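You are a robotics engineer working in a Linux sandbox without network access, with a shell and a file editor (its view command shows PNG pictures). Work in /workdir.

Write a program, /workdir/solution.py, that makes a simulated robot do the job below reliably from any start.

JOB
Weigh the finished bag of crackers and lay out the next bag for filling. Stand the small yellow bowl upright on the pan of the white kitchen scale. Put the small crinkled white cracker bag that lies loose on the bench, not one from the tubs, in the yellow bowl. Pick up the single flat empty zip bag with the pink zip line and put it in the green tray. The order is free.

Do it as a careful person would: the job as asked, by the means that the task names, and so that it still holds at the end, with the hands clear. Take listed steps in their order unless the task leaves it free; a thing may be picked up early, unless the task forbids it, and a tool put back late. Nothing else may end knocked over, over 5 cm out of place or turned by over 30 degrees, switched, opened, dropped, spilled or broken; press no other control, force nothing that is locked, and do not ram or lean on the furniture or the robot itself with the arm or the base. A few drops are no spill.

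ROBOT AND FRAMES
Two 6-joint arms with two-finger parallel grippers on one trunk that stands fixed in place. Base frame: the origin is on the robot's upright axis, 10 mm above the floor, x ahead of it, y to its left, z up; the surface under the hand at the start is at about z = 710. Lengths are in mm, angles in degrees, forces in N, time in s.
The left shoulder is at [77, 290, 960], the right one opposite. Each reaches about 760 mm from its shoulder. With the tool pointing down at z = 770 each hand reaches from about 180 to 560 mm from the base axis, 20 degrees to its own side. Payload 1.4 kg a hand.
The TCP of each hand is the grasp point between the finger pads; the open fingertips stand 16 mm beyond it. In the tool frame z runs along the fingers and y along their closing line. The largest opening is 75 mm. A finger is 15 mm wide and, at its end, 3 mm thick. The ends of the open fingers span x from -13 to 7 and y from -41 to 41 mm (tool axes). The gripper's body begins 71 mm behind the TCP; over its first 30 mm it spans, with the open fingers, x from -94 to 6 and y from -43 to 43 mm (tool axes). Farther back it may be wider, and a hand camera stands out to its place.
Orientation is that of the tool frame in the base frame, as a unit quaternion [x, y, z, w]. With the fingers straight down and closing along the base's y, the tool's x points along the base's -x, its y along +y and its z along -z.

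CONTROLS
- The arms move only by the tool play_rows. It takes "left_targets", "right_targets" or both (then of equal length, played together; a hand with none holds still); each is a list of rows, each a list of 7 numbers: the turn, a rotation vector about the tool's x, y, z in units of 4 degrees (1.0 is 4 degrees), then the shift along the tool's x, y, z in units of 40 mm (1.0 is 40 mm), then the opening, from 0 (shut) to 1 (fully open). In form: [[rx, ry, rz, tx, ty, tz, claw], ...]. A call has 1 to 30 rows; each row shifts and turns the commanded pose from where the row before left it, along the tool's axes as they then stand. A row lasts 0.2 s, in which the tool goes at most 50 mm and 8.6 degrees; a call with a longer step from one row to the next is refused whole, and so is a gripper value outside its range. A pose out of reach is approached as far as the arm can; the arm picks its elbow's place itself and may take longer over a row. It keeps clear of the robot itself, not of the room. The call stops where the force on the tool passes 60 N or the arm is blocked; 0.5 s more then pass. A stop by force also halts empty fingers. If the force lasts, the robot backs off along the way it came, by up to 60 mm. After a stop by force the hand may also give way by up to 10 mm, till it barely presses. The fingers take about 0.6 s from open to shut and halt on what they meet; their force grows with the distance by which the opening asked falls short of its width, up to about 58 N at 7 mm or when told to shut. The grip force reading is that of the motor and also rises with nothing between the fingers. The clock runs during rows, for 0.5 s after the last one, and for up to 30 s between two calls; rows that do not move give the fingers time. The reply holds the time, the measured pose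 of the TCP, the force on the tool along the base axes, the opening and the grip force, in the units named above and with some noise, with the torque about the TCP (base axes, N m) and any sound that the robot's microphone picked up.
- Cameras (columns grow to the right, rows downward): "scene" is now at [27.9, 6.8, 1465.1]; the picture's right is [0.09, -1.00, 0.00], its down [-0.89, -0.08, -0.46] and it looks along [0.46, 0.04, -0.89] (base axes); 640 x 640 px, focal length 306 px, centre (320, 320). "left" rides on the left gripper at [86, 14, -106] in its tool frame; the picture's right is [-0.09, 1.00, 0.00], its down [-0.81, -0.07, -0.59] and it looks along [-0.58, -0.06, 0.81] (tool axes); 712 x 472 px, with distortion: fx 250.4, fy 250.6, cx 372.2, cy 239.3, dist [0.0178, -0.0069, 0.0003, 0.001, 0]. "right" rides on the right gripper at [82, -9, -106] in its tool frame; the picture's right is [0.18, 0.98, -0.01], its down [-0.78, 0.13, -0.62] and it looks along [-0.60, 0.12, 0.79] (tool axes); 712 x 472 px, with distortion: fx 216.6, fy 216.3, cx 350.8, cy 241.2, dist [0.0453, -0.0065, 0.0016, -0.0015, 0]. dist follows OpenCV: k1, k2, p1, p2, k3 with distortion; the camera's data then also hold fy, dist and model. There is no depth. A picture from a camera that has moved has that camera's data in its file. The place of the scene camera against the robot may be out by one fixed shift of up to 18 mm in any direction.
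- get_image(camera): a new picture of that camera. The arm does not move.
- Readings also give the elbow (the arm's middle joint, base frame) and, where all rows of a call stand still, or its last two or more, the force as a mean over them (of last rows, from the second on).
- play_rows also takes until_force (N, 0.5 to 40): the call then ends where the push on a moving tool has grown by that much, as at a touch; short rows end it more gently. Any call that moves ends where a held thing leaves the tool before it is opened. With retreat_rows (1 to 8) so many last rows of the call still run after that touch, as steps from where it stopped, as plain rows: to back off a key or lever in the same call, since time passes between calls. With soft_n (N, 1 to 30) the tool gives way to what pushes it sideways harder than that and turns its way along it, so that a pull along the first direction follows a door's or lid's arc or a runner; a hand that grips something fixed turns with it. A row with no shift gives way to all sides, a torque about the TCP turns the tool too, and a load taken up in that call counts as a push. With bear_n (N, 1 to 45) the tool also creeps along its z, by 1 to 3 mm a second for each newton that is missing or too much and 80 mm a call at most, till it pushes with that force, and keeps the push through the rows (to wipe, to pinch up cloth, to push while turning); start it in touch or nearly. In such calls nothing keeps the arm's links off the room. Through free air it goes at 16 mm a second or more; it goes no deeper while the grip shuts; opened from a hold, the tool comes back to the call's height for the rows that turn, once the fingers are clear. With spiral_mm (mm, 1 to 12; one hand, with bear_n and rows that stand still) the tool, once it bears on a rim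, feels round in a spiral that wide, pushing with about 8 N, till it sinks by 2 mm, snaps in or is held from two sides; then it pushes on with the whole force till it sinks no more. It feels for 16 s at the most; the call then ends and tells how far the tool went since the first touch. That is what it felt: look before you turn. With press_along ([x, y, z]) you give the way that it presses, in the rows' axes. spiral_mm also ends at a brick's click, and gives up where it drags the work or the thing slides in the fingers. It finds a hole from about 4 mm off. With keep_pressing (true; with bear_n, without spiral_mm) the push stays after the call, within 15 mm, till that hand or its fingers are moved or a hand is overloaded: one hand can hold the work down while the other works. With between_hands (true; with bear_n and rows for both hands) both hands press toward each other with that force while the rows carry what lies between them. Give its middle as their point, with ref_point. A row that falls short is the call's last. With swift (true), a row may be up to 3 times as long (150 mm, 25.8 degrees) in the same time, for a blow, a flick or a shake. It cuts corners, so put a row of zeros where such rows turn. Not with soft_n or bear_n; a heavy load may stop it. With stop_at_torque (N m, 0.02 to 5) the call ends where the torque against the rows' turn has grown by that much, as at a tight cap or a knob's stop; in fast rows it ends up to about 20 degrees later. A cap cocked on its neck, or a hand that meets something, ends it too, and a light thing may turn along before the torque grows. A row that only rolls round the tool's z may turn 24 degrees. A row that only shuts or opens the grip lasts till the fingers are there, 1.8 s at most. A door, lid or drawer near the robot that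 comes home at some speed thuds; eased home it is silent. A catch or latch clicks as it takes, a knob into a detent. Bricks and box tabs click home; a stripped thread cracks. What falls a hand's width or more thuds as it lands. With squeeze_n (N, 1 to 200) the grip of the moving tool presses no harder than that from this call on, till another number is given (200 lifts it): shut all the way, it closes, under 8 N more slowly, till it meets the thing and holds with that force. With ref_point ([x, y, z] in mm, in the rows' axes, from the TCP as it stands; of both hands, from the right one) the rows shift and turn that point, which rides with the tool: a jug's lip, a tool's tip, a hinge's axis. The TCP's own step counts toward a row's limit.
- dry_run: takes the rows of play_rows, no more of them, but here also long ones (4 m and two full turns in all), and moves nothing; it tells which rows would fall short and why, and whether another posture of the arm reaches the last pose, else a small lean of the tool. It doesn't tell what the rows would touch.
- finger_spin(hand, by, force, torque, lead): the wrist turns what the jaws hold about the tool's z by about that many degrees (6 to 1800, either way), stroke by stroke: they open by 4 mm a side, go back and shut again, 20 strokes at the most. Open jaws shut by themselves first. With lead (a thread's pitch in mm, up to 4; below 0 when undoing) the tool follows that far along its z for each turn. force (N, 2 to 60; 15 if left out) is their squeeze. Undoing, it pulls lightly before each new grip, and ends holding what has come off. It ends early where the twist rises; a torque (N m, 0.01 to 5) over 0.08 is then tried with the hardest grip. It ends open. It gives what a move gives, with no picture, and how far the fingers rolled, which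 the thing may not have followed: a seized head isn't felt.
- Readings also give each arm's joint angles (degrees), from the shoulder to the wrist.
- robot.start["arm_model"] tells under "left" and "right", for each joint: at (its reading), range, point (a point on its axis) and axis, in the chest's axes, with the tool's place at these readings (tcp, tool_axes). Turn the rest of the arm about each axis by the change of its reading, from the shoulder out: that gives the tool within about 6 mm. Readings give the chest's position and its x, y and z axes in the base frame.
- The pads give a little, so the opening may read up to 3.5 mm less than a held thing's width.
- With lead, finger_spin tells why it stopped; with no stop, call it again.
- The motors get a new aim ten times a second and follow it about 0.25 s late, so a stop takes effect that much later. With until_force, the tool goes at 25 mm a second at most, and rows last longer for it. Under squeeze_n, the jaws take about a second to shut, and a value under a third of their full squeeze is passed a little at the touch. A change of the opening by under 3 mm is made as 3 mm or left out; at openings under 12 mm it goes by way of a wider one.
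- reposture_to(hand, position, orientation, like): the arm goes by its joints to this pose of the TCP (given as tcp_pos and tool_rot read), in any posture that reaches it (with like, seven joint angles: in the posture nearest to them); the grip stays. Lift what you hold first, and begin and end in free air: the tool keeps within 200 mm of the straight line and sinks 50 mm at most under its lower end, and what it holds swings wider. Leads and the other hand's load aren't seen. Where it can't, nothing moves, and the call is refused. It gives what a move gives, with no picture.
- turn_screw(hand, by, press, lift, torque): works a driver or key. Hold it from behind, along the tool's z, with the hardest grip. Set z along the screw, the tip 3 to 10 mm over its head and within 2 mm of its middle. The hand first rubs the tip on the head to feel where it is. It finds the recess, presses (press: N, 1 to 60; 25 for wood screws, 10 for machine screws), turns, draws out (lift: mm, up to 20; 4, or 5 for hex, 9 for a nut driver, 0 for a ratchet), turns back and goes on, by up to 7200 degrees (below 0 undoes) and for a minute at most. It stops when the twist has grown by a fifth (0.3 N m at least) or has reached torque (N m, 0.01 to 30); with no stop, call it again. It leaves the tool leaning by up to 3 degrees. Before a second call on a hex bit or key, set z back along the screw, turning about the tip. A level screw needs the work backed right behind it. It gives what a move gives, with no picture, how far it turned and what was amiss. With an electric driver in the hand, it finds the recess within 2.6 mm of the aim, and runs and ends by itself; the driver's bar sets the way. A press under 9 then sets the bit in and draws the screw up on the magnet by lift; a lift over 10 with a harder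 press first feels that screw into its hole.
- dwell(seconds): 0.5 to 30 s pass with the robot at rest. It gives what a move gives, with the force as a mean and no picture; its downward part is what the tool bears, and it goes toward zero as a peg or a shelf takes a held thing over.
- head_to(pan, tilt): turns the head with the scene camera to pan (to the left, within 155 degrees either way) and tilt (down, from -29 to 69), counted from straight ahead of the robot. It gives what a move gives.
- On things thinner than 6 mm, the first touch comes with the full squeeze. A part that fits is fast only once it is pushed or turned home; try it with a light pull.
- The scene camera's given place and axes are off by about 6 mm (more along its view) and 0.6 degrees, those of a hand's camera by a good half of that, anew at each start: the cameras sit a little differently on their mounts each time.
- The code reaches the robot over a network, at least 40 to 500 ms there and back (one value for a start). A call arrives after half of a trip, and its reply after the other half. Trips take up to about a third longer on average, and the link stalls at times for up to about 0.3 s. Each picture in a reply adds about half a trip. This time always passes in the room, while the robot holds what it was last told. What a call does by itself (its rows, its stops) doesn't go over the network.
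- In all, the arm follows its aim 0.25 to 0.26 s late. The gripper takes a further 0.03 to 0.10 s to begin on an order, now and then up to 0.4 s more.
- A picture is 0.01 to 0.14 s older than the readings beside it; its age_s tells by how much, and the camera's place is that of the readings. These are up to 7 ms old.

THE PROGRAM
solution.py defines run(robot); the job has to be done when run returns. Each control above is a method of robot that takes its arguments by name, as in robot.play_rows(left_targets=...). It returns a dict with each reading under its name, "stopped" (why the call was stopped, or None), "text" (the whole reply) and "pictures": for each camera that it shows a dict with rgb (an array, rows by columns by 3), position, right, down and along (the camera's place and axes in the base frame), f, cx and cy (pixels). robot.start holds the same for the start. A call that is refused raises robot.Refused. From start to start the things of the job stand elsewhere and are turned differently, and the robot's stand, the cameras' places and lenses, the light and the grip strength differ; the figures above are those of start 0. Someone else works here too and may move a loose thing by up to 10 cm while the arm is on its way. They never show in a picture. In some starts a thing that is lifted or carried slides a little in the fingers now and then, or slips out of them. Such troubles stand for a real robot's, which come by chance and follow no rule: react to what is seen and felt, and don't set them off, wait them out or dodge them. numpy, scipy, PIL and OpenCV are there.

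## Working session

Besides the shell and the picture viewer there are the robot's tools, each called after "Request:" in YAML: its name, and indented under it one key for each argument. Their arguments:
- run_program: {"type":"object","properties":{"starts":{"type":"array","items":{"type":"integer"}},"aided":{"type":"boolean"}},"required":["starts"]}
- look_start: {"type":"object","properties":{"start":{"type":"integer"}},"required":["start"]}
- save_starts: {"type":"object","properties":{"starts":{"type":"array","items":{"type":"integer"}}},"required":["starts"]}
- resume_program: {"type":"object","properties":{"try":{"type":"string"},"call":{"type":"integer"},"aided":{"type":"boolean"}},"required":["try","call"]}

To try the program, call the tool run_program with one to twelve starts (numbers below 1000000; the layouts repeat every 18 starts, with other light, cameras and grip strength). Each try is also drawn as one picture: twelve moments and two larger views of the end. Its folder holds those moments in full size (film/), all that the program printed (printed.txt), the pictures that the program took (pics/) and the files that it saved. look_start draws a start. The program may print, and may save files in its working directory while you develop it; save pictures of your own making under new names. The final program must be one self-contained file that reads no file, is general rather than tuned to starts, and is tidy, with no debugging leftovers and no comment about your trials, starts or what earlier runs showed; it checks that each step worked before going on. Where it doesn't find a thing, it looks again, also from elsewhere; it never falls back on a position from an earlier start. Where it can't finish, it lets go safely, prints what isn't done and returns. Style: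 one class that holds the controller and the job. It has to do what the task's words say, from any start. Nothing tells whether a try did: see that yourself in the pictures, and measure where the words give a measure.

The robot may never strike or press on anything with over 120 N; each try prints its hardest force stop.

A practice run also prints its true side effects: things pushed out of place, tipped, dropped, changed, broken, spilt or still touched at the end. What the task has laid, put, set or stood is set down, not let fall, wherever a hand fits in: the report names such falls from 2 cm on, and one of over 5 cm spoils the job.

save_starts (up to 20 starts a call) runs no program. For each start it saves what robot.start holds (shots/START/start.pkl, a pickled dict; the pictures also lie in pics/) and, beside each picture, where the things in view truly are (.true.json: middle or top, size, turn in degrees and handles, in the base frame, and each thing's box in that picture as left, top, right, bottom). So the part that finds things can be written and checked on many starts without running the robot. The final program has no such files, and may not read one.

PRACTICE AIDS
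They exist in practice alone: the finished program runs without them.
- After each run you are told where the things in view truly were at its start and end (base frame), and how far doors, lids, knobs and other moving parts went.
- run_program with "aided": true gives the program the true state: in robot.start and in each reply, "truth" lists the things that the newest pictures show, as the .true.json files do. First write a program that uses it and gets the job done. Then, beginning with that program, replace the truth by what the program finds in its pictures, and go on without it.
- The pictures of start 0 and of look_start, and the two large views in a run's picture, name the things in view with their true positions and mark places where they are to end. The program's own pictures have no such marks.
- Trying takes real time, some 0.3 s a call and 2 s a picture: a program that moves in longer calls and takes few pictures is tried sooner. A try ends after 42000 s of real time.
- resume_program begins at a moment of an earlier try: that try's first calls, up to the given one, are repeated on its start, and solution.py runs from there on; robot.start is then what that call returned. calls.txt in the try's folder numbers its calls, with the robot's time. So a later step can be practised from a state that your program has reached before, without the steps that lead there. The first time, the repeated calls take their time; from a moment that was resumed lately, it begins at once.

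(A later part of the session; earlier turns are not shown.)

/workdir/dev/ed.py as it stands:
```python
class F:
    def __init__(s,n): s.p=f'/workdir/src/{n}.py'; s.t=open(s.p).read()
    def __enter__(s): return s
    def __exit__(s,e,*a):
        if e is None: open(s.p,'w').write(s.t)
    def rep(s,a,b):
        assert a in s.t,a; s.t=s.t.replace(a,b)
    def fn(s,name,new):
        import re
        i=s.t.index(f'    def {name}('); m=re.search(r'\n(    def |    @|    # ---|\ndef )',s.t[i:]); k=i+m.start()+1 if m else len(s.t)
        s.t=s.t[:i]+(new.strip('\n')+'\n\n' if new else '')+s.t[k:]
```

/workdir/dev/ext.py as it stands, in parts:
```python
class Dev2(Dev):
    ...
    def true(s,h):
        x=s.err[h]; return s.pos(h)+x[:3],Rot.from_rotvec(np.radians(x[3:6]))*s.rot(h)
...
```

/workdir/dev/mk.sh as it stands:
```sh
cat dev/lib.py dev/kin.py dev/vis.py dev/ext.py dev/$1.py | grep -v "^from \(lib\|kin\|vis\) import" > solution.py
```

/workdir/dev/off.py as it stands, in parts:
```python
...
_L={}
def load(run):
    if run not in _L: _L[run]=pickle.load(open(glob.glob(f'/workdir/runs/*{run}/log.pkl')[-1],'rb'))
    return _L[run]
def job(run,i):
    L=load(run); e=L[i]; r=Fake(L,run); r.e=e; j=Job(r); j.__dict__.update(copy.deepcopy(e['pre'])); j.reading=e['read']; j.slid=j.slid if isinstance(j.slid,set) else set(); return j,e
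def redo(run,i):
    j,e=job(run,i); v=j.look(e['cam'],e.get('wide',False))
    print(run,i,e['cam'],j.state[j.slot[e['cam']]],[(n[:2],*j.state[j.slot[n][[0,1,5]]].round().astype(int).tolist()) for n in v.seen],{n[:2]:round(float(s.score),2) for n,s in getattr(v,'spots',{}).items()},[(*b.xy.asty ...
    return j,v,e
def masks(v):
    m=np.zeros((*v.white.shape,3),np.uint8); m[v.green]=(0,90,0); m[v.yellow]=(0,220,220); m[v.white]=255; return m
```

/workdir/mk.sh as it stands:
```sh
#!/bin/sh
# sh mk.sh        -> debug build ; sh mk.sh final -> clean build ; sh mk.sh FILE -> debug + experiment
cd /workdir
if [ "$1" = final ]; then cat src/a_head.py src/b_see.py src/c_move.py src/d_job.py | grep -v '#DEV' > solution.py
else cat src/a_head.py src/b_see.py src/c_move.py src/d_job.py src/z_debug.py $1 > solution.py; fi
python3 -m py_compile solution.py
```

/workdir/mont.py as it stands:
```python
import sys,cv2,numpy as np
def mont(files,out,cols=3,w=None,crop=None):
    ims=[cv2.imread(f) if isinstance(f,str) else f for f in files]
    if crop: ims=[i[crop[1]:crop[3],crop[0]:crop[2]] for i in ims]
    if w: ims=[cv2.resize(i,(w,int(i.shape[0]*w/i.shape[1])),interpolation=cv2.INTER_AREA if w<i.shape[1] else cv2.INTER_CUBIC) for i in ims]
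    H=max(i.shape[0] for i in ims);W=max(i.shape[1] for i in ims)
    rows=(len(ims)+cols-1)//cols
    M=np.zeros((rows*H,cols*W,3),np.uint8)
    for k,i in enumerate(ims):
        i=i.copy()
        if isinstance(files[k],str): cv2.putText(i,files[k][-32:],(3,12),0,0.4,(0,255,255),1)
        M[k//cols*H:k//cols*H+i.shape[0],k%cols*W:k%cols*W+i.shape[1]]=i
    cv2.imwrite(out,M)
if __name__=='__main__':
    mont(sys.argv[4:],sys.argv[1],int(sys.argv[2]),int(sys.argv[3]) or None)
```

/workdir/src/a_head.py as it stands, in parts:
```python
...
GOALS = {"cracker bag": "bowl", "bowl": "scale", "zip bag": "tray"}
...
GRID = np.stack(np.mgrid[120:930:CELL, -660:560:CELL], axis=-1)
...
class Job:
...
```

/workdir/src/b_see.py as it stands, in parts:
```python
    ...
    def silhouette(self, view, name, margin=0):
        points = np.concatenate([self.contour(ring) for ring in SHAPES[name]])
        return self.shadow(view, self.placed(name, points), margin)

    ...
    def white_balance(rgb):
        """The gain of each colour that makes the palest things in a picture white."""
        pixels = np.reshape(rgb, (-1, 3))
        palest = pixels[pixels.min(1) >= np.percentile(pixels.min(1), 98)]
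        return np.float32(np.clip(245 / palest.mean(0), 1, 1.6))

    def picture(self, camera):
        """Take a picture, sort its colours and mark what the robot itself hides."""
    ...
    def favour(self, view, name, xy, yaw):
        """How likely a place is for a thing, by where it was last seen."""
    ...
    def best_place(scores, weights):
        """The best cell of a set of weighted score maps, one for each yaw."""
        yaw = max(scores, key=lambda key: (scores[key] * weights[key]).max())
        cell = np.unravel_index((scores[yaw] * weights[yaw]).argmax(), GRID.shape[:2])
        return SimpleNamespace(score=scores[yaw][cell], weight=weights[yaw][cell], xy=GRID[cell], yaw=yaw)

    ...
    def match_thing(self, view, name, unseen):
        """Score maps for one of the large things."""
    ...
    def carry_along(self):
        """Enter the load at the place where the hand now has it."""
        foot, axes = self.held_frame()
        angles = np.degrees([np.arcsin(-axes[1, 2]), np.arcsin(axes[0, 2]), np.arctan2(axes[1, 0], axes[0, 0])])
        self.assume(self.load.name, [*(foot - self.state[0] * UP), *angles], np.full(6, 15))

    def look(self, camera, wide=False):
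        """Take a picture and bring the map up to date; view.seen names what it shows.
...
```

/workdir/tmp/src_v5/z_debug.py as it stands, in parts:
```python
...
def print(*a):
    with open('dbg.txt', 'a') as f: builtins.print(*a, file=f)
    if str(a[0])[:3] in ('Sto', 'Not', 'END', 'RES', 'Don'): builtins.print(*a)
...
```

View /workdir/tmp/a.png

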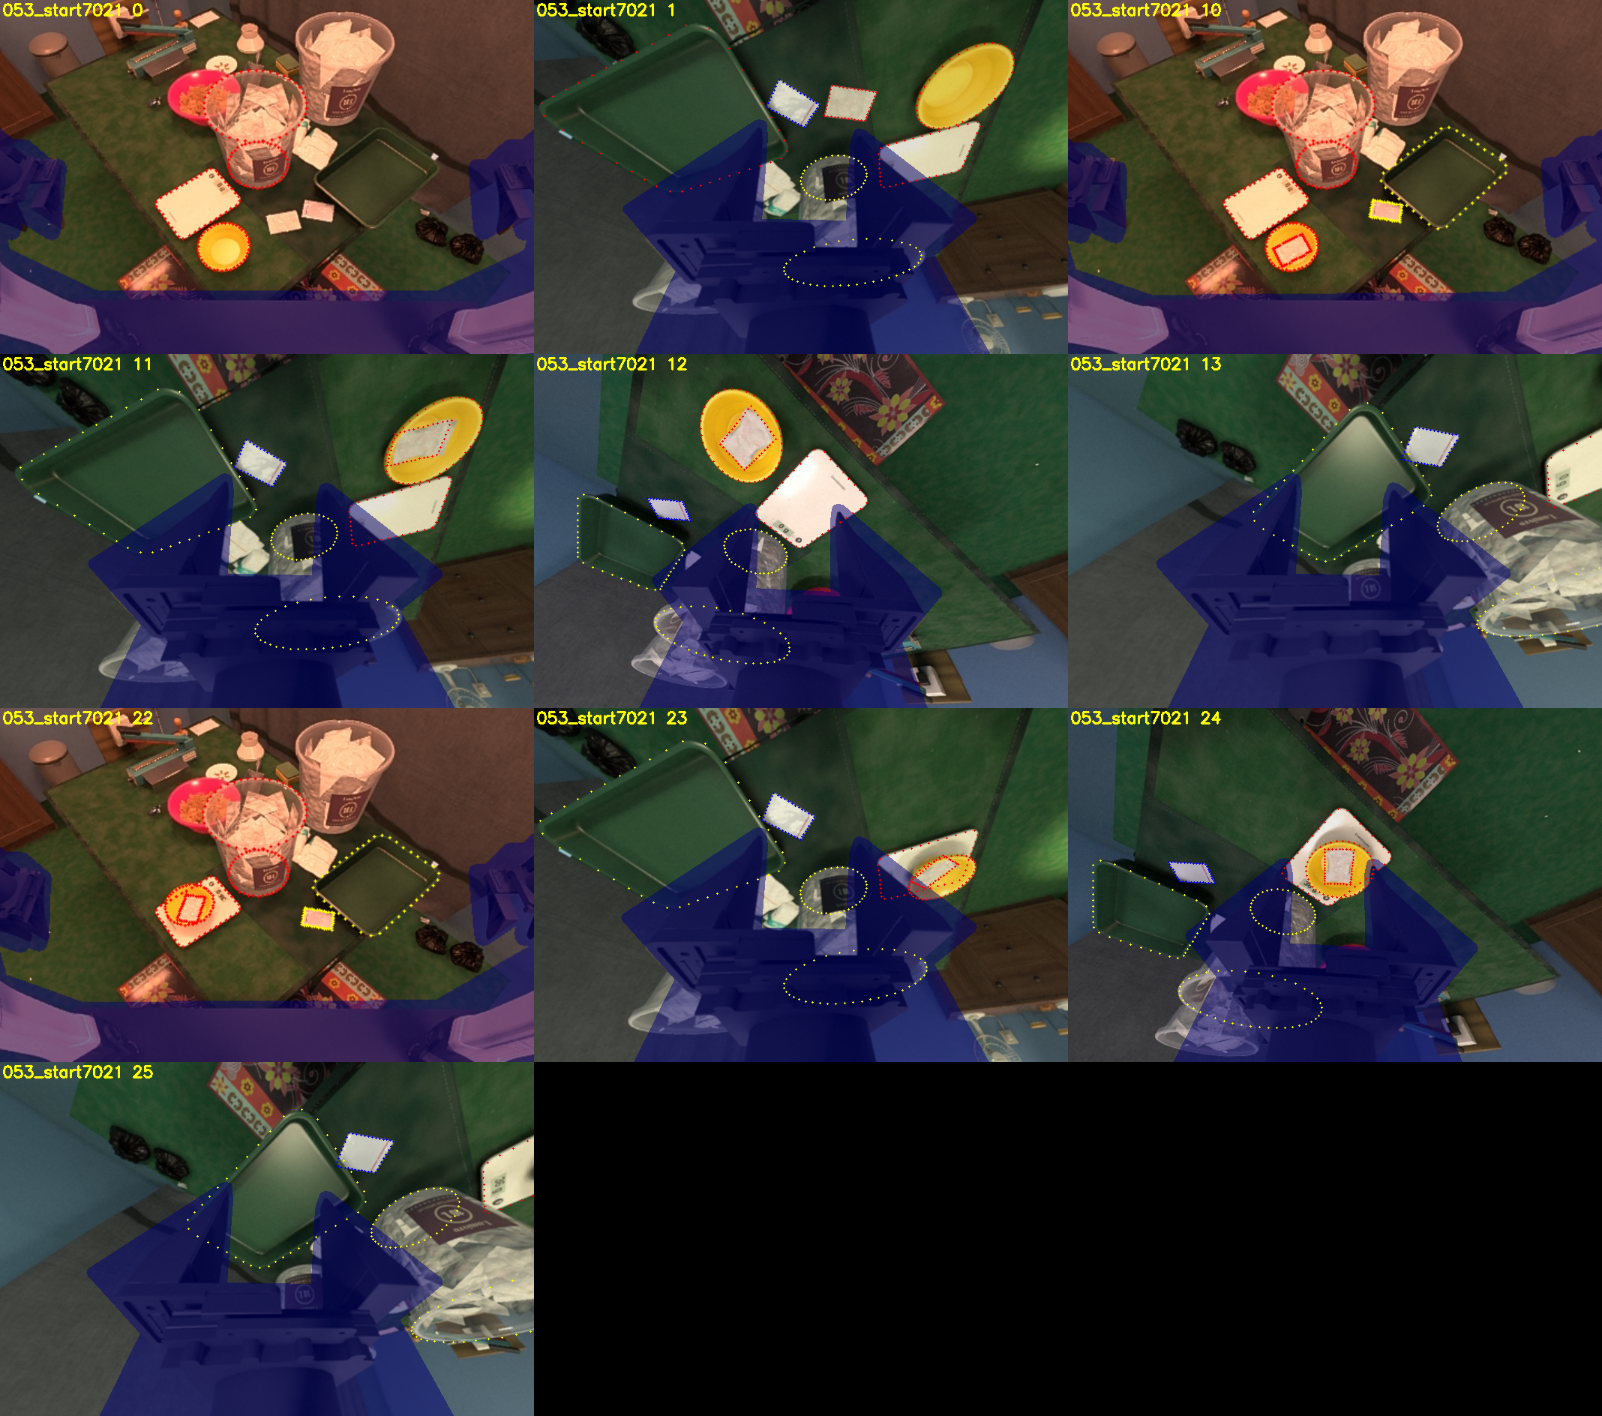

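```bash
cd /workdir && cat > tmp/wb2.py <<'E'
exec(open('dev/off.py').read())
np.set_printoptions(precision=2)
def wb(rgb):
    p=cv2.blur(np.float32(rgb),(3,3)).reshape(-1,3); top=cv2.dilate(rgb.max(2),np.ones((3,3))).ravel()
    p=p[top<250]; p=p[p.min(1)>=np.percentile(p.min(1),98)].mean(0)
    return p
D={}
for d in sorted(glob.glob('shots/*'))+sorted(glob.glob('runs/0[2-5]*')):
    if d.startswith('runs') and d[5:8] not in('029','033','034','052','053'): continue
    for c in('scene','left','right'):
        f=sorted(glob.glob(f'{d}/pics/*_{c}.png'))
        if f: D[d,c]=f[0]
pickle.dump(D,open('tmp/startpics.pkl','wb'))
for c in('scene','left','right'):
    R=[]
    for (d,k),f in D.items():
        if k!=c: continue
        rgb=cv2.imread(f)[:,:,::-1].copy(); p=wb(rgb); g=Job.white_balance(rgb)
        R.append((np.ptp(np.log(p*g)),d,p,g,f))
    R.sort(key=lambda r:-r[0]); print(c,len(R),np.percentile([r[0] for r in R],[50,90,97]))
    for r in R[:6]: print('  ',f'{r[0]:.2f}',*r[1:4])
    ims=[]
    for r in R[:6]:
        rgb=cv2.imread(r[4])[:,:,::-1]
        ims.append(np.vstack([cv2.resize(np.uint8(np.clip(x,0,255))[:,:,::-1],(300,200 if c!='scene' else 300)) for x in(rgb*r[3],rgb*(r[2].max()/r[2]))]))
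    cv2.imwrite(f'tmp/wb_{c}.png',np.hstack(ims))
cv2.imwrite('tmp/a.png',np.vstack([cv2.imread(f'tmp/wb_{c}.png') for c in('scene','left','right')]))
E
python3 tmp/wb2.py
```

```text
scene 185 [0.04 0.1  0.14]
   0.40 runs/053_start7021 [216.15 142.02 110.44] [1.   1.04 1.31]
   0.21 runs/029_start110 [211.87 174.31 163.87] [1.   1.01 1.05]
   0.17 shots/5016 [200.78 185.31 157.49] [1.   1.   1.08]
   0.15 shots/5072 [194.99 207.66 226.89] [1. 1. 1.]
   0.15 runs/052_start7007 [189.53 213.99 220.1 ] [1. 1. 1.]
   0.14 shots/5098 [188.86 206.76 218.28] [1. 1. 1.]
left 185 [0.01 0.07 0.11]
   0.16 shots/5051 [162.05 167.68 142.49] [1. 1. 1.]
   0.15 shots/5080 [170.69 175.14 151.44] [1. 1. 1.]
   0.13 shots/5047 [181.78 189.6  165.8 ] [1. 1. 1.]
   0.13 shots/5094 [179.22 193.37 203.89] [1. 1. 1.]
   0.12 shots/5061 [183.86 172.51 160.37] [1.   1.   1.02]
   0.12 shots/5052 [210.51 197.6  182.46] [1.   1.   1.03]
right 185 [0.01 0.07 0.09]
   0.19 runs/033_start120 [187.02 191.04 158.72] [1. 1. 1.]
   0.12 shots/5098 [168.45 172.15 189.98] [1. 1. 1.]
   0.11 runs/029_start111 [148.   155.84 165.4 ] [1. 1. 1.]
   0.11 shots/5076 [225.03 194.55 180.83] [1.   1.04 1.16]
   0.10 shots/5012 [164.94 163.61 149.45] [1. 1. 1.]
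   0.10 shots/5050 [187.74 186.34 168.57] [1.   1.   1.01]
```

View /workdir/tmp/a.png

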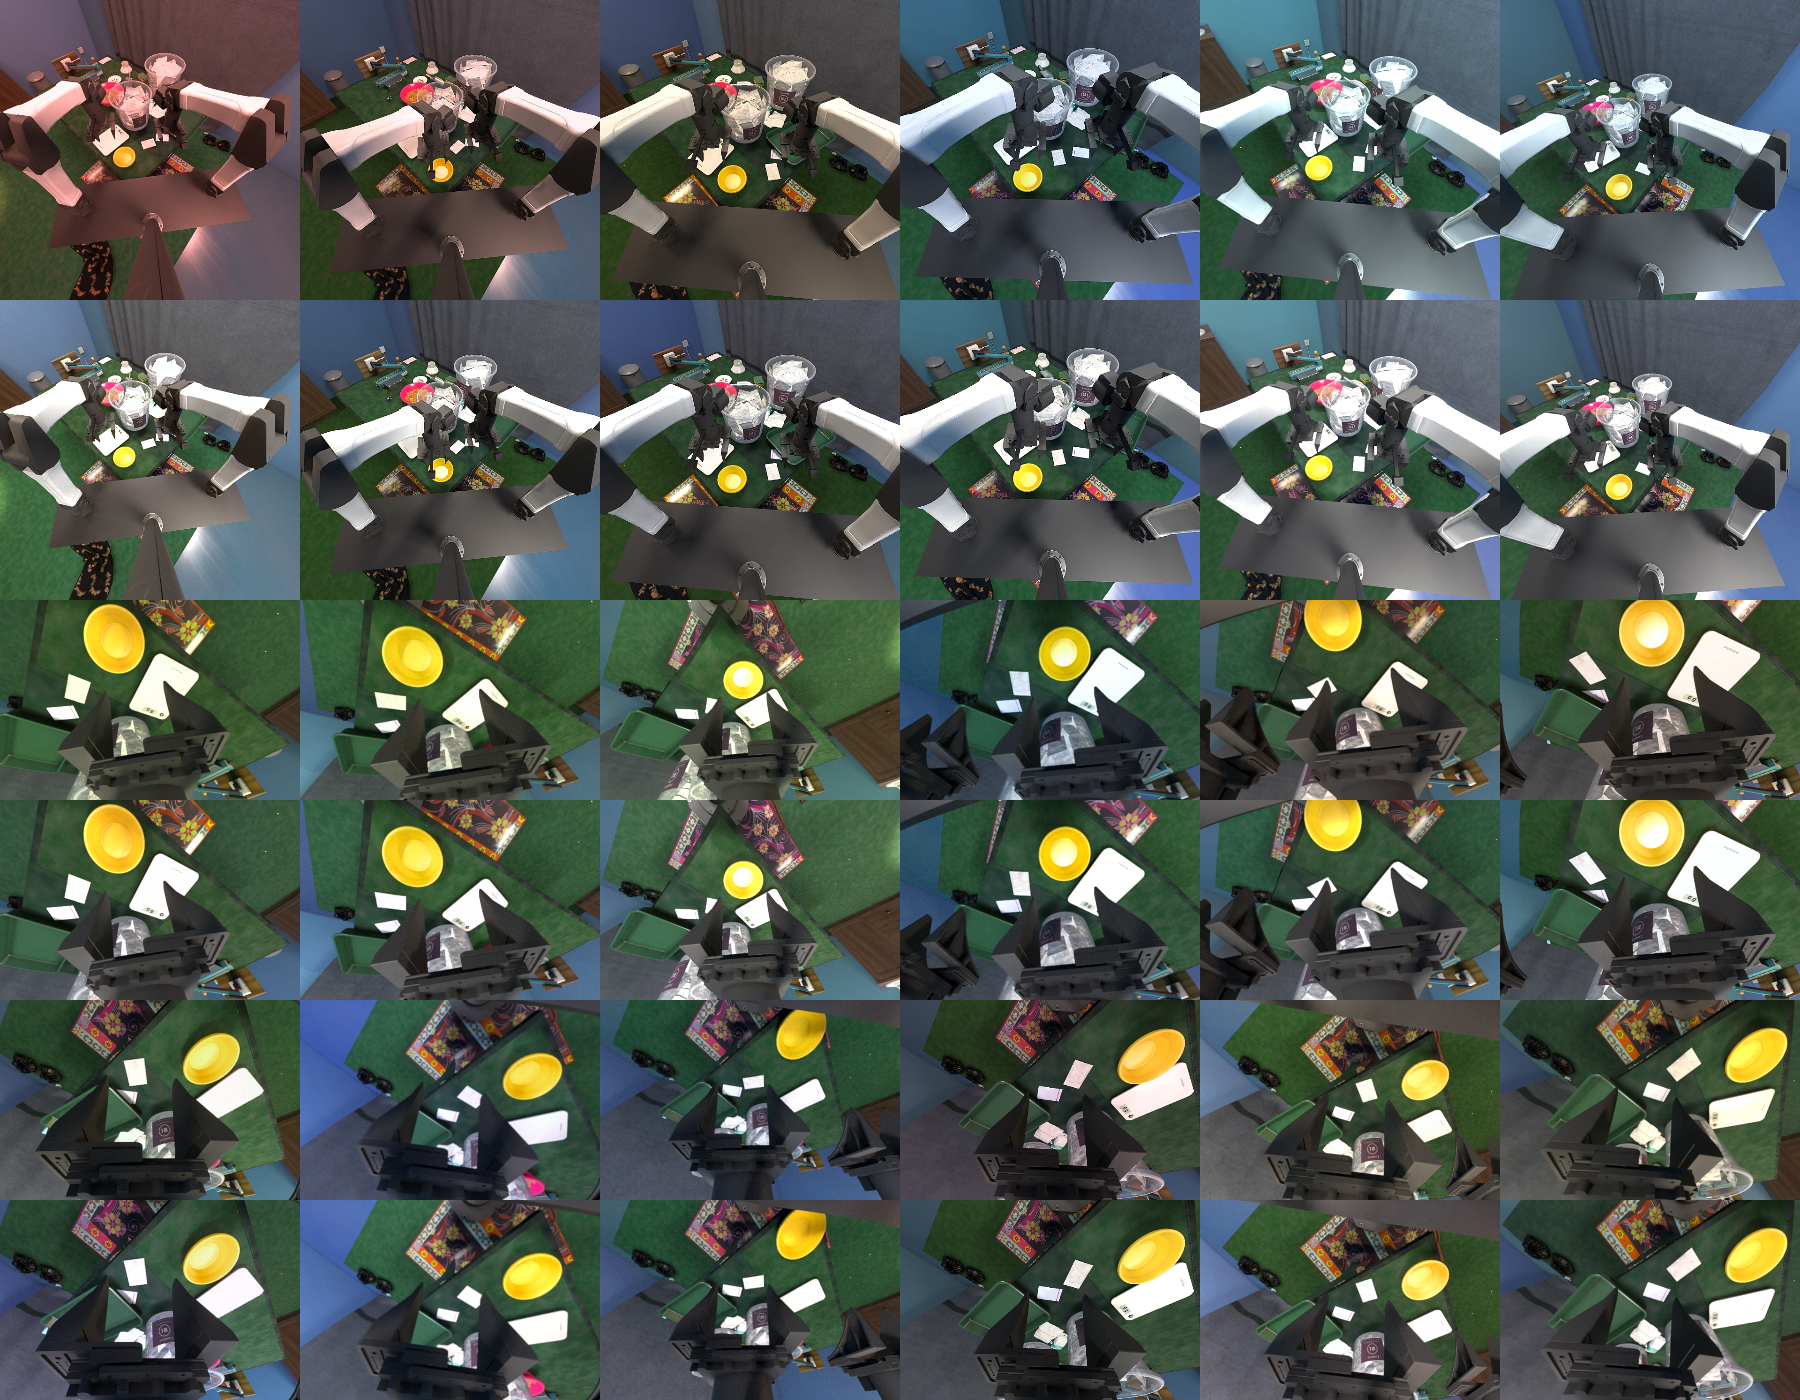

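```bash
cd /workdir && cat tmp/e3.py; cat > tmp/wb3.py <<'E'
exec(open('dev/off.py').read())
np.set_printoptions(precision=2)
D=pickle.load(open('tmp/startpics.pkl','rb'))
for c in('scene','left','right'):
    R=[]
    for (d,k),f in D.items():
        if k!=c: continue
        rgb=cv2.imread(f)[:,:,::-1].copy(); px=rgb.reshape(-1,3)
        p=px[px.max(1)<245]; p=p[p.min(1)>=np.percentile(p.min(1),98)].mean(0)
        R.append((Job.white_balance(rgb).min(),np.percentile(px[:,1],99),np.median(px[:,1]),*(p[1]/p)[[0,2]],p[1]))
    print(c); print(np.percentile(R,[0,1,10,50,90,99,100],axis=0).T)
E
python3 tmp/wb3.py
```

```text
exec(open('/workdir/dev/off.py').read())
import re,os
cv2.setNumThreads(1)
part=int(sys.argv[1]); fs=sorted(sum([glob.glob(f'/workdir/runs/{p}*/log.pkl') for p in sys.argv[2:]],[]))[part::2]
n=0;P=[]
for f in fs:
    r=f.split('/')[-2]
    if re.search('034_start20(23|27|30)',r) or not os.path.isdir(f'/workdir/runs/{r}/pics'): continue
    _L.clear(); L=load(r)
    seen={int(m[1]):set(re.findall(r' (\w\w)\(',m[2])) for m in re.finditer(r'LOOK (\d+) (.*)',open(f.replace('log.pkl','dbg.txt')).read())}
    for i,e in enumerate(L):
        c=e['cam']
        if c=='scene' and not e['wide']: continue
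        j,e=job(r,i); v=j.look(c,e['wide']); s=j.slot[c]; d=j.state[s]-L[min(i+1,len(L)-1)]['pre']['state'][s]; S={x[:2] for x in v.seen}; n+=1
        tgt=j.tried[-1].name[:2] if j.tried and not j.load else '-'
        for b in v.bags:
            for nm in BAGS:
                if nm in v.seen and np.linalg.norm(b.xy-j.frame(nm)[0][:2])<35: P.append((r,i,c,nm,tgt,bool(e['wide']),nm in j.handled,float(b.score),float(b.pink)))
        if np.linalg.norm(d[:3])>4 or np.linalg.norm(d[3:])>1.3 or (S!=seen[i] and (e['wide'] or tgt in S^seen[i])): print(r[4:],i,c,tgt,d,'+',*(S-seen[i]),'-',*(seen[i]-S),flush=True)
pickle.dump(P,open(f'/workdir/tmp/P{part}.pkl','wb'))
print('done',n)
scene
[[  1.     1.     1.     1.     1.04   1.19   1.44]
 [170.   199.4  229.4  249.   255.   255.   255.  ]
 [ 53.    54.    62.    70.    81.    91.96  99.  ]
 [  0.68   0.85   0.93   0.98   1.05   1.1    1.12]
 [  0.92   0.93   0.96   1.01   1.06   1.15   1.28]
 [151.12 181.79 206.6  221.34 233.48 240.28 243.  ]]
left
[[  1.     1.     1.     1.03   1.16   1.42   1.6 ]
 [145.   163.88 203.   232.   255.   255.   255.  ]
 [ 40.    46.2   54.    65.    76.    87.64  94.  ]
 [  0.83   0.88   0.92   0.98   1.04   1.08   1.15]
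 [  0.91   0.92   0.97   1.02   1.1    1.17   1.18]
 [137.71 155.91 187.97 211.38 229.82 238.11 241.32]]
right
[[  1.     1.     1.     1.02   1.12   1.19   1.23]
 [185.   196.04 209.4  234.   255.   255.   255.  ]
 [ 50.    51.    56.    65.    77.    96.16 113.  ]
 [  0.85   0.86   0.93   0.99   1.04   1.09   1.11]
 [  0.91   0.93   0.97   1.03   1.09   1.13   1.15]
 [152.53 156.21 184.17 215.64 232.21 238.12 238.61]]
```

```bash
cd /workdir && cat tmp/first.py; cp -r src tmp/src_v6; cat > tmp/p3.py <<'E'
import sys; sys.path.insert(0,'dev')
from ed import F
with F('b_see') as f:
    f.fn('white_balance','''
    def white_balance(rgb):
        """The gain of each colour that makes the palest things white; burnt-out pixels tell nothing of it."""
        pixels = np.reshape(rgb, (-1, 3))
        exposure = np.clip(245 / np.percentile(pixels[:, 1], 99), 1, 1.6)
        pixels = pixels[pixels.max(1) < 240]
        palest = pixels[pixels.min(1) >= np.percentile(pixels.min(1), 98)].mean(0)
        return np.float32(exposure * palest[1] / palest)

    def developed(self, camera, raw):
        """A picture balanced and smoothed, with a burnt-out colour raised to the brightest of its pixel."""
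        rgb = np.float32(raw) * self.gain[camera]
        burnt = ((np.float32(raw) - 235) / 15).clip(0, 1)
        return cv2.GaussianBlur(rgb + burnt * (rgb.max(2, keepdims=True) - rgb), (0, 0), 0.8)
''')
    f.rep('rgb = cv2.GaussianBlur(np.float32(shot["rgb"]) * self.gain[camera], (0, 0), 0.8)','rgb = self.developed(camera, shot["rgb"])')
E
python3 tmp/p3.py; cat > tmp/t1.py <<'E'
exec(open('dev/off.py').read())
ims=[]; run='053_start7021'
for i in(0,10,22):
    j,v,e=redo(run,i); im=np.uint8(j.developed('scene',e['pic']['rgb']).clip(0,290)*255/290)[:,:,::-1]
    ims+=[cv2.resize(x[110:428,80:560],(800,530)) for x in(im,masks(v))]
print(j.gain)
cv2.imwrite('tmp/a.png',np.vstack([np.hstack(ims[k:k+2]) for k in range(0,len(ims),2)]))
E
sed -i "s/j.__dict__.update(copy.deepcopy(e\['pre'\]));/j.__dict__.update({k:x for k,x in copy.deepcopy(e['pre']).items() if k!='gain'});/" dev/off.py; python3 tmp/t1.py
```

```text
exec(open('dev/off.py').read())
import os,re
out={}
for d in sorted(glob.glob('runs/0[23]*_start*')):
    r=os.path.basename(d)
    if not os.path.exists(d+'/log.pkl'): continue
    try: L=pickle.load(open(d+'/log.pkl','rb'))
    except Exception as e: continue
    if not isinstance(L,list) or not L or L[0]['cam']!='scene' or L[0]['pre']['known']: continue
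    s=int(r.split('start')[1])
    out[s]=(r,L[0])
pickle.dump(out,open('tmp/first.pkl','wb')); print(len(out),sorted(out))
053_start7021 0 scene [ 1.  -1.6 -2.   0.3  0.2 -0.1] [('bo', 326, 121, -84), ('tu', 653, 32, -90), ('sc', 491, 217, -52), ('tr', 578, -346, -49), ('cr', 421, -48, -78), ('zi', 465, -157, 78)] {'bo': 0.99, 'tu': 0.64, 'sc': 0.9, 'tr': 0.69} [(465, -159, 80, 0.74, 0.007), (426, -51, -80, 0.66, 0.0), (651, -186, 50, 0.17, 0.002)]
053_start7021 10 scene [ 7.2 -0.6 -1.8  0.4  0.1 -0.4] [('bo', 333, 120, -89), ('tu', 658, 30, -90), ('sc', 498, 216, -53), ('tr', 580, -344, -49), ('cr', 333, 124, -60), ('zi', 470, -157, 78)] {'bo': 1.0, 'tu': 0.65, 'sc': 0.92, 'tr': 0.69} [(339, 126, -60, 0.94, 0.001), (468, -156, 80, 0.79, 0.006), (654, -186, 50, 0.17, 0.001)]
053_start7021 22 scene [ 5.3 -4.9 -3.3  0.8 -0.  -0.2] [('bo', 485, 230, -97), ('tu', 658, 32, -90), ('sc', 498, 218, -52), ('tr', 580, -341, -49), ('cr', 489, 232, -10), ('zi', 469, -154, 78)] {'bo': 0.84, 'tu': 0.67, 'sc': 0.84, 'tr': 0.67} [(465, -153, 80, 0.81, 0.007), (510, 243, -10, 0.88, 0.001), (450, 222, 80, 0.22, 0.001), (480, 318, 40, 0.23, 0.002), (570, 195, 10, 0.2, 0.001)]
{'scene': array([0.7, 1. , 1.3], dtype=float32), 'left': array([1. , 1.1, 1.2], dtype=float32), 'right': array([1. , 1. , 1.2], dtype=float32)}
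```

View /workdir/tmp/a.png

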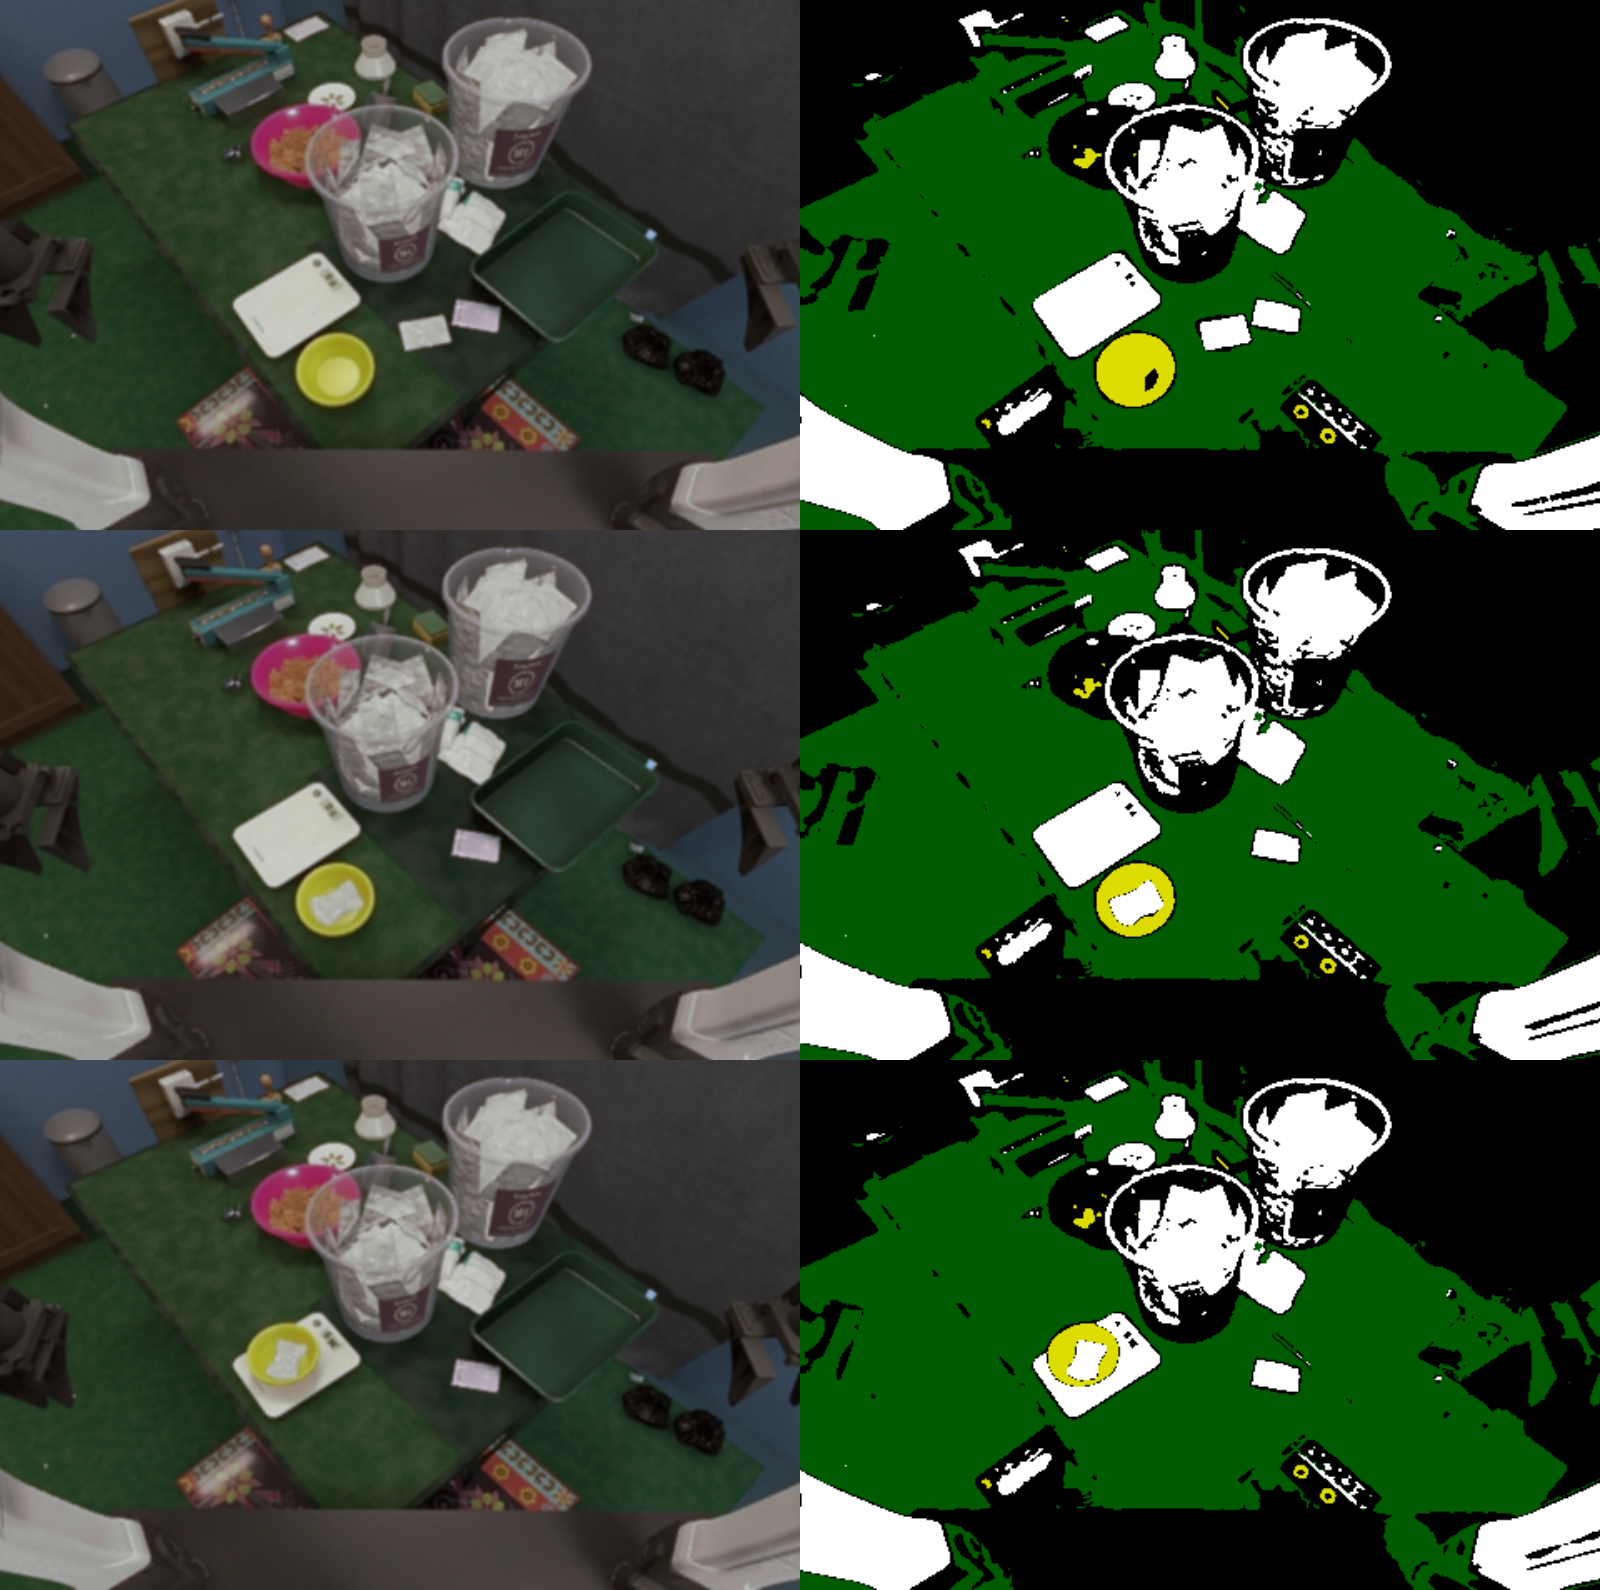

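```bash
cd /workdir && cat > tmp/t2.py <<'E'
exec(open('dev/off.py').read())
import re
rgb=load('053_start7021')[0]['pic']['rgb']; print(np.percentile(rgb[280:305,240:270].reshape(-1,3),[1,10,50,90],axis=0))
res=[]
for d in sorted(glob.glob('runs/05[23]*')+glob.glob('runs/033*')):
    run=d[5:]; _L.clear(); L=load(run); txt=open(d+'/dbg.txt').read()
    for i,e in enumerate(L):
        ld=e['pre']['load']
        if e['cam']=='scene' or not(e['wide'] or ld and ld.name=='zip bag') or i+1>=len(L): continue
        j,e=job(run,i); s=j.slot[e['cam']]; j.state[s]=L[i+1]['pre']['state'][s]
        if j.load: j.carry_along()
        v=j.picture(e['cam']); v.wide=e['wide']; true=L[-1]['pre']['state'][j.slot['tray'][[0,1,5]]]
        unseen=v.hidden|j.silhouette(v,'tub',3)|j.silhouette(v,'bowl',3)
        sc=j.match_thing(v,'tray',unseen); sp=j.best_place(sc,{y:j.favour(v,'tray',GRID,y) for y in sc})
        err=np.linalg.norm([*(sp.xy-true[:2]),2*((sp.yaw-true[2]+90)%180-90)])
        res.append(('WIDE' if e['wide'] else 'LAST' if L[i+1]['wide'] else '',round(float(sp.score),2),round(err),run[9:],i))
for k in('WIDE','LAST',''): print(k,[r[1:3] if r[2]<20 or r[1]<.35 else r[1:] for r in sorted(res) if r[0]==k])
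E
time python3 tmp/t2.py
```

```text
[[252. 218. 160.]
 [254. 219. 161.]
 [255. 221. 163.]
 [255. 223. 165.]]
WIDE [(0.64, 4), (0.69, 2), (0.69, 5), (0.7, 4), (0.74, 17), (0.79, 13)]
LAST [(0.33, 40), (0.4, 23, '7015', 31), (0.41, 22, '7003', 31), (0.44, 15), (0.45, 16), (0.49, 5), (0.51, 10), (0.51, 17), (0.51, 25, '123', 35), (0.53, 21, '2017', 26), (0.54, 1), (0.54, 9), (0.55, 6), (0.56, 11), (0.56, 13), (0.57, 5), (0.57, 13), (0.58, 7), (0.59, 25, '125', 29), (0.6, 4), (0.6, 7), (0.6, 28, '121', 33), (0.6, 33, '7019', 29), (0.64, 5), (0.65, 5), (0.65, 6), (0.65, 9), (0.66, 5), (0.66, 8), (0.67, 6), (0.68, 8), (0.71, 3), (0.72, 3), (0.73, 4), (0.73, 9)]
 [(0.21, 32), (0.28, 36), (0.36, 23, '7014', 25), (0.36, 71, '120', 27), (0.38, 15), (0.38, 18), (0.41, 3), (0.41, 7), (0.41, 16), (0.41, 51, '123', 29), (0.41, 66, '2018', 24), (0.42, 11), (0.42, 13), (0.42, 28, '7023', 30), (0.43, 11), (0.45, 4), (0.45, 6), (0.45, 50, '7003', 25), (0.46, 6), (0.46, 23, '2016', 26), (0.46, 46, '2017', 22), (0.47, 36, '7004', 25), (0.47, 61, '7002', 22), (0.49, 49, '2016', 24), (0.5, 3), (0.5, 42, '7015', 27), (0.51, 26, '122', 24), (0.51, 48, '7020', 24), (0.52, 15), (0.52, 36, '7025', 27), (0.52, 43, '7025', 25), (0.53, 9), (0.54, 11), (0.54, 16), (0.55, 7), (0.55, 7), (0.55, 25, '7008', 27), (0.55, 36, '2019', 37), (0.56, 3), (0.56, 48, '7002', 24), (0.57, 27, '7015', 29), (0.57, 50, '121', 29), (0.58, 8), (0.58, 10), (0.58, 11), (0.59, 3), (0.59, 7), (0.6, 3), (0.6, 9), (0.6, 9), (0.61, 3), (0.61, 6), (0.61, 9), (0.61, 11), (0.61, 18), (0.62, 1), (0.62, 4), (0.62, 5), (0.62, 8), (0.63, 22, '2017', 24), (0.64, 6), (0.64, 11), (0.64, 18), (0.64, 19), (0.66, 5), (0.66, 7), (0.66, 11), (0.66, 20, '125', 27), (0.67, 10), (0.68, 3), (0.68, 10), (0.68, 21, '7013', 27), (0.69, 4), (0.7, 4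), (0.7, 9), (0.7, 24, '7020', 26), (0.71, 3), (0.73, 5)]
real	2m5.636s
user	2m5.026s
sys	0m0.810s
```

```bash
cd /workdir && cat > tmp/p4.py <<'E'
import sys; sys.path.insert(0,'dev')
from ed import F
with F('b_see') as f:
    f.rep('((np.float32(raw) - 235) / 15)','((np.float32(raw) - 242) / 11)')
    f.rep('''        for name in ("bowl", "tub", "scale", "tray"):
            sought = view.camera == "scene" or name in ("bowl", "scale") or name not in self.known
''','''        for name in ("bowl", "tub", "scale", "tray"):
            # A hand's camera is mostly too near the tub and the tray to see them whole.
            sought = view.camera == "scene" or {"tub": name not in self.known, "tray": view.wide}.get(name, True)
''')
with F('d_job') as f:
    f.rep('''                if GOALS[name] not in self.look("scene", wide=True).seen:
''','''                if all(GOALS[name] not in self.look(camera, wide=True).seen for camera in ("scene", hand)):
''')
E
python3 tmp/p4.py; sed -i "s#runs/0\[23\]\*_start#runs/0[235]*_start#" tmp/first.py; python3 tmp/first.py; cp tmp/m0.txt tmp/m0_old.txt; cp tmp/m1.txt tmp/m1_old.txt; (OMP_NUM_THREADS=1 timeout 500 python3 tmp/marg.py 0 > tmp/m0.txt 2>&1 & OMP_NUM_THREADS=1 timeout 500 python3 tmp/marg.py 1 > tmp/m1.txt 2>&1; wait); cat > tmp/mc.py <<'E'
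import re,numpy as np
np.set_printoptions(precision=3,suppress=True,linewidth=200)
for suf in('_old',''):
    R=[]
    for l in open(f'tmp/m0{suf}.txt').readlines()+open(f'tmp/m1{suf}.txt').readlines():
        if '!!' in l or not l.strip().endswith('[]'): print(l)
        b=np.array(re.findall(r"'([\d.]+):([\d.]+)'",l),float); 
        R.append([int(l.split()[1]),*map(float,sum(re.findall(r'([\d.]+)/([\d.]+)',l),())),*b[:2,0],*np.sort(b[:,1])[-2:]])
    R=np.array(R); print(len(R),'bo bo2 tu tu2 sc sc2 tr tr2 bag1 bag2 pink2 pink1'); print(np.percentile(R[:,1:],[0,5,50,95,100],axis=0)); print(R[R[:,1:].argmin(0),0]); print(R[R[:,1:].argmax(0),0])
E
python3 tmp/mc.py
```

```text
89 [18, 19, 22, 23, 24, 25, 26, 27, 28, 29, 31, 32, 33, 34, 35, 36, 37, 38, 39, 40, 41, 42, 43, 44, 45, 46, 47, 56, 57, 66, 108, 109, 110, 111, 112, 113, 114, 115, 116, 117, 118, 119, 120, 121, 122, 123, 124, 125, 2016, 2017, 2018, 2019, 2020, 2021, 2022, 2023, 2024, 2025, 2026, 2027, 2028, 2029, 2030, 2031, 2037, 7002, 7003, 7004, 7005, 7006, 7007, 7008, 7009, 7010, 7011, 7012, 7013, 7014, 7015, 7016, 7017, 7018, 7019, 7020, 7021, 7022, 7023, 7024, 7025]
65 bo bo2 tu tu2 sc sc2 tr tr2 bag1 bag2 pink2 pink1
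[[0.81  0.    0.46  0.19  0.85  0.28  0.64  0.36  0.72  0.29  0.    0.013]
 [0.834 0.    0.512 0.25  0.87  0.302 0.642 0.37  0.754 0.714 0.002 0.019]
 [0.98  0.01  0.59  0.31  0.91  0.4   0.69  0.4   0.9   0.85  0.003 0.029]
 [1.    0.206 0.66  0.36  0.97  0.43  0.74  0.47  0.95  0.918 0.009 0.047]
 [1.    0.38  0.68  0.37  0.98  0.45  0.75  0.5   0.96  0.94  0.015 0.067]]
[ 111.   38. 2018.   41.   40.   22. 2020.   36.   38.   66.  115. 2027.]
[  18. 2028.  120.  122.   26. 2027. 2026.  124.   45.   45.  120. 2018.]
89 bo bo2 tu tu2 sc sc2 tr tr2 bag1 bag2 pink2 pink1
[[0.79  0.    0.52  0.24  0.85  0.28  0.63  0.36  0.72  0.29  0.    0.008]
 [0.834 0.    0.534 0.26  0.87  0.304 0.644 0.37  0.792 0.726 0.001 0.016]
 [0.98  0.01  0.59  0.31  0.91  0.39  0.69  0.41  0.9   0.86  0.003 0.029]
 [1.    0.202 0.65  0.36  0.97  0.426 0.74  0.47  0.95  0.92  0.012 0.05 ]
 [1.    0.36  0.67  0.38  0.98  0.45  0.76  0.5   0.96  0.94  0.016 0.067]]
[7005.   38.   46.   23.   40. 7014. 7006.   36.   38.   66.  115. 7021.]
[  18. 2028.  120. 7003.   26. 2027. 7016.  124. 7016. 7016.  120. 2018.]
```

```bash
cd /workdir && sh mk.sh && (for p in 0 1; do OMP_NUM_THREADS=1 nohup python3 tmp/e3.py $p 033 052 053 > tmp/r$p.txt 2>&1 & done); sleep 1; echo ok
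```

```text
ok
```

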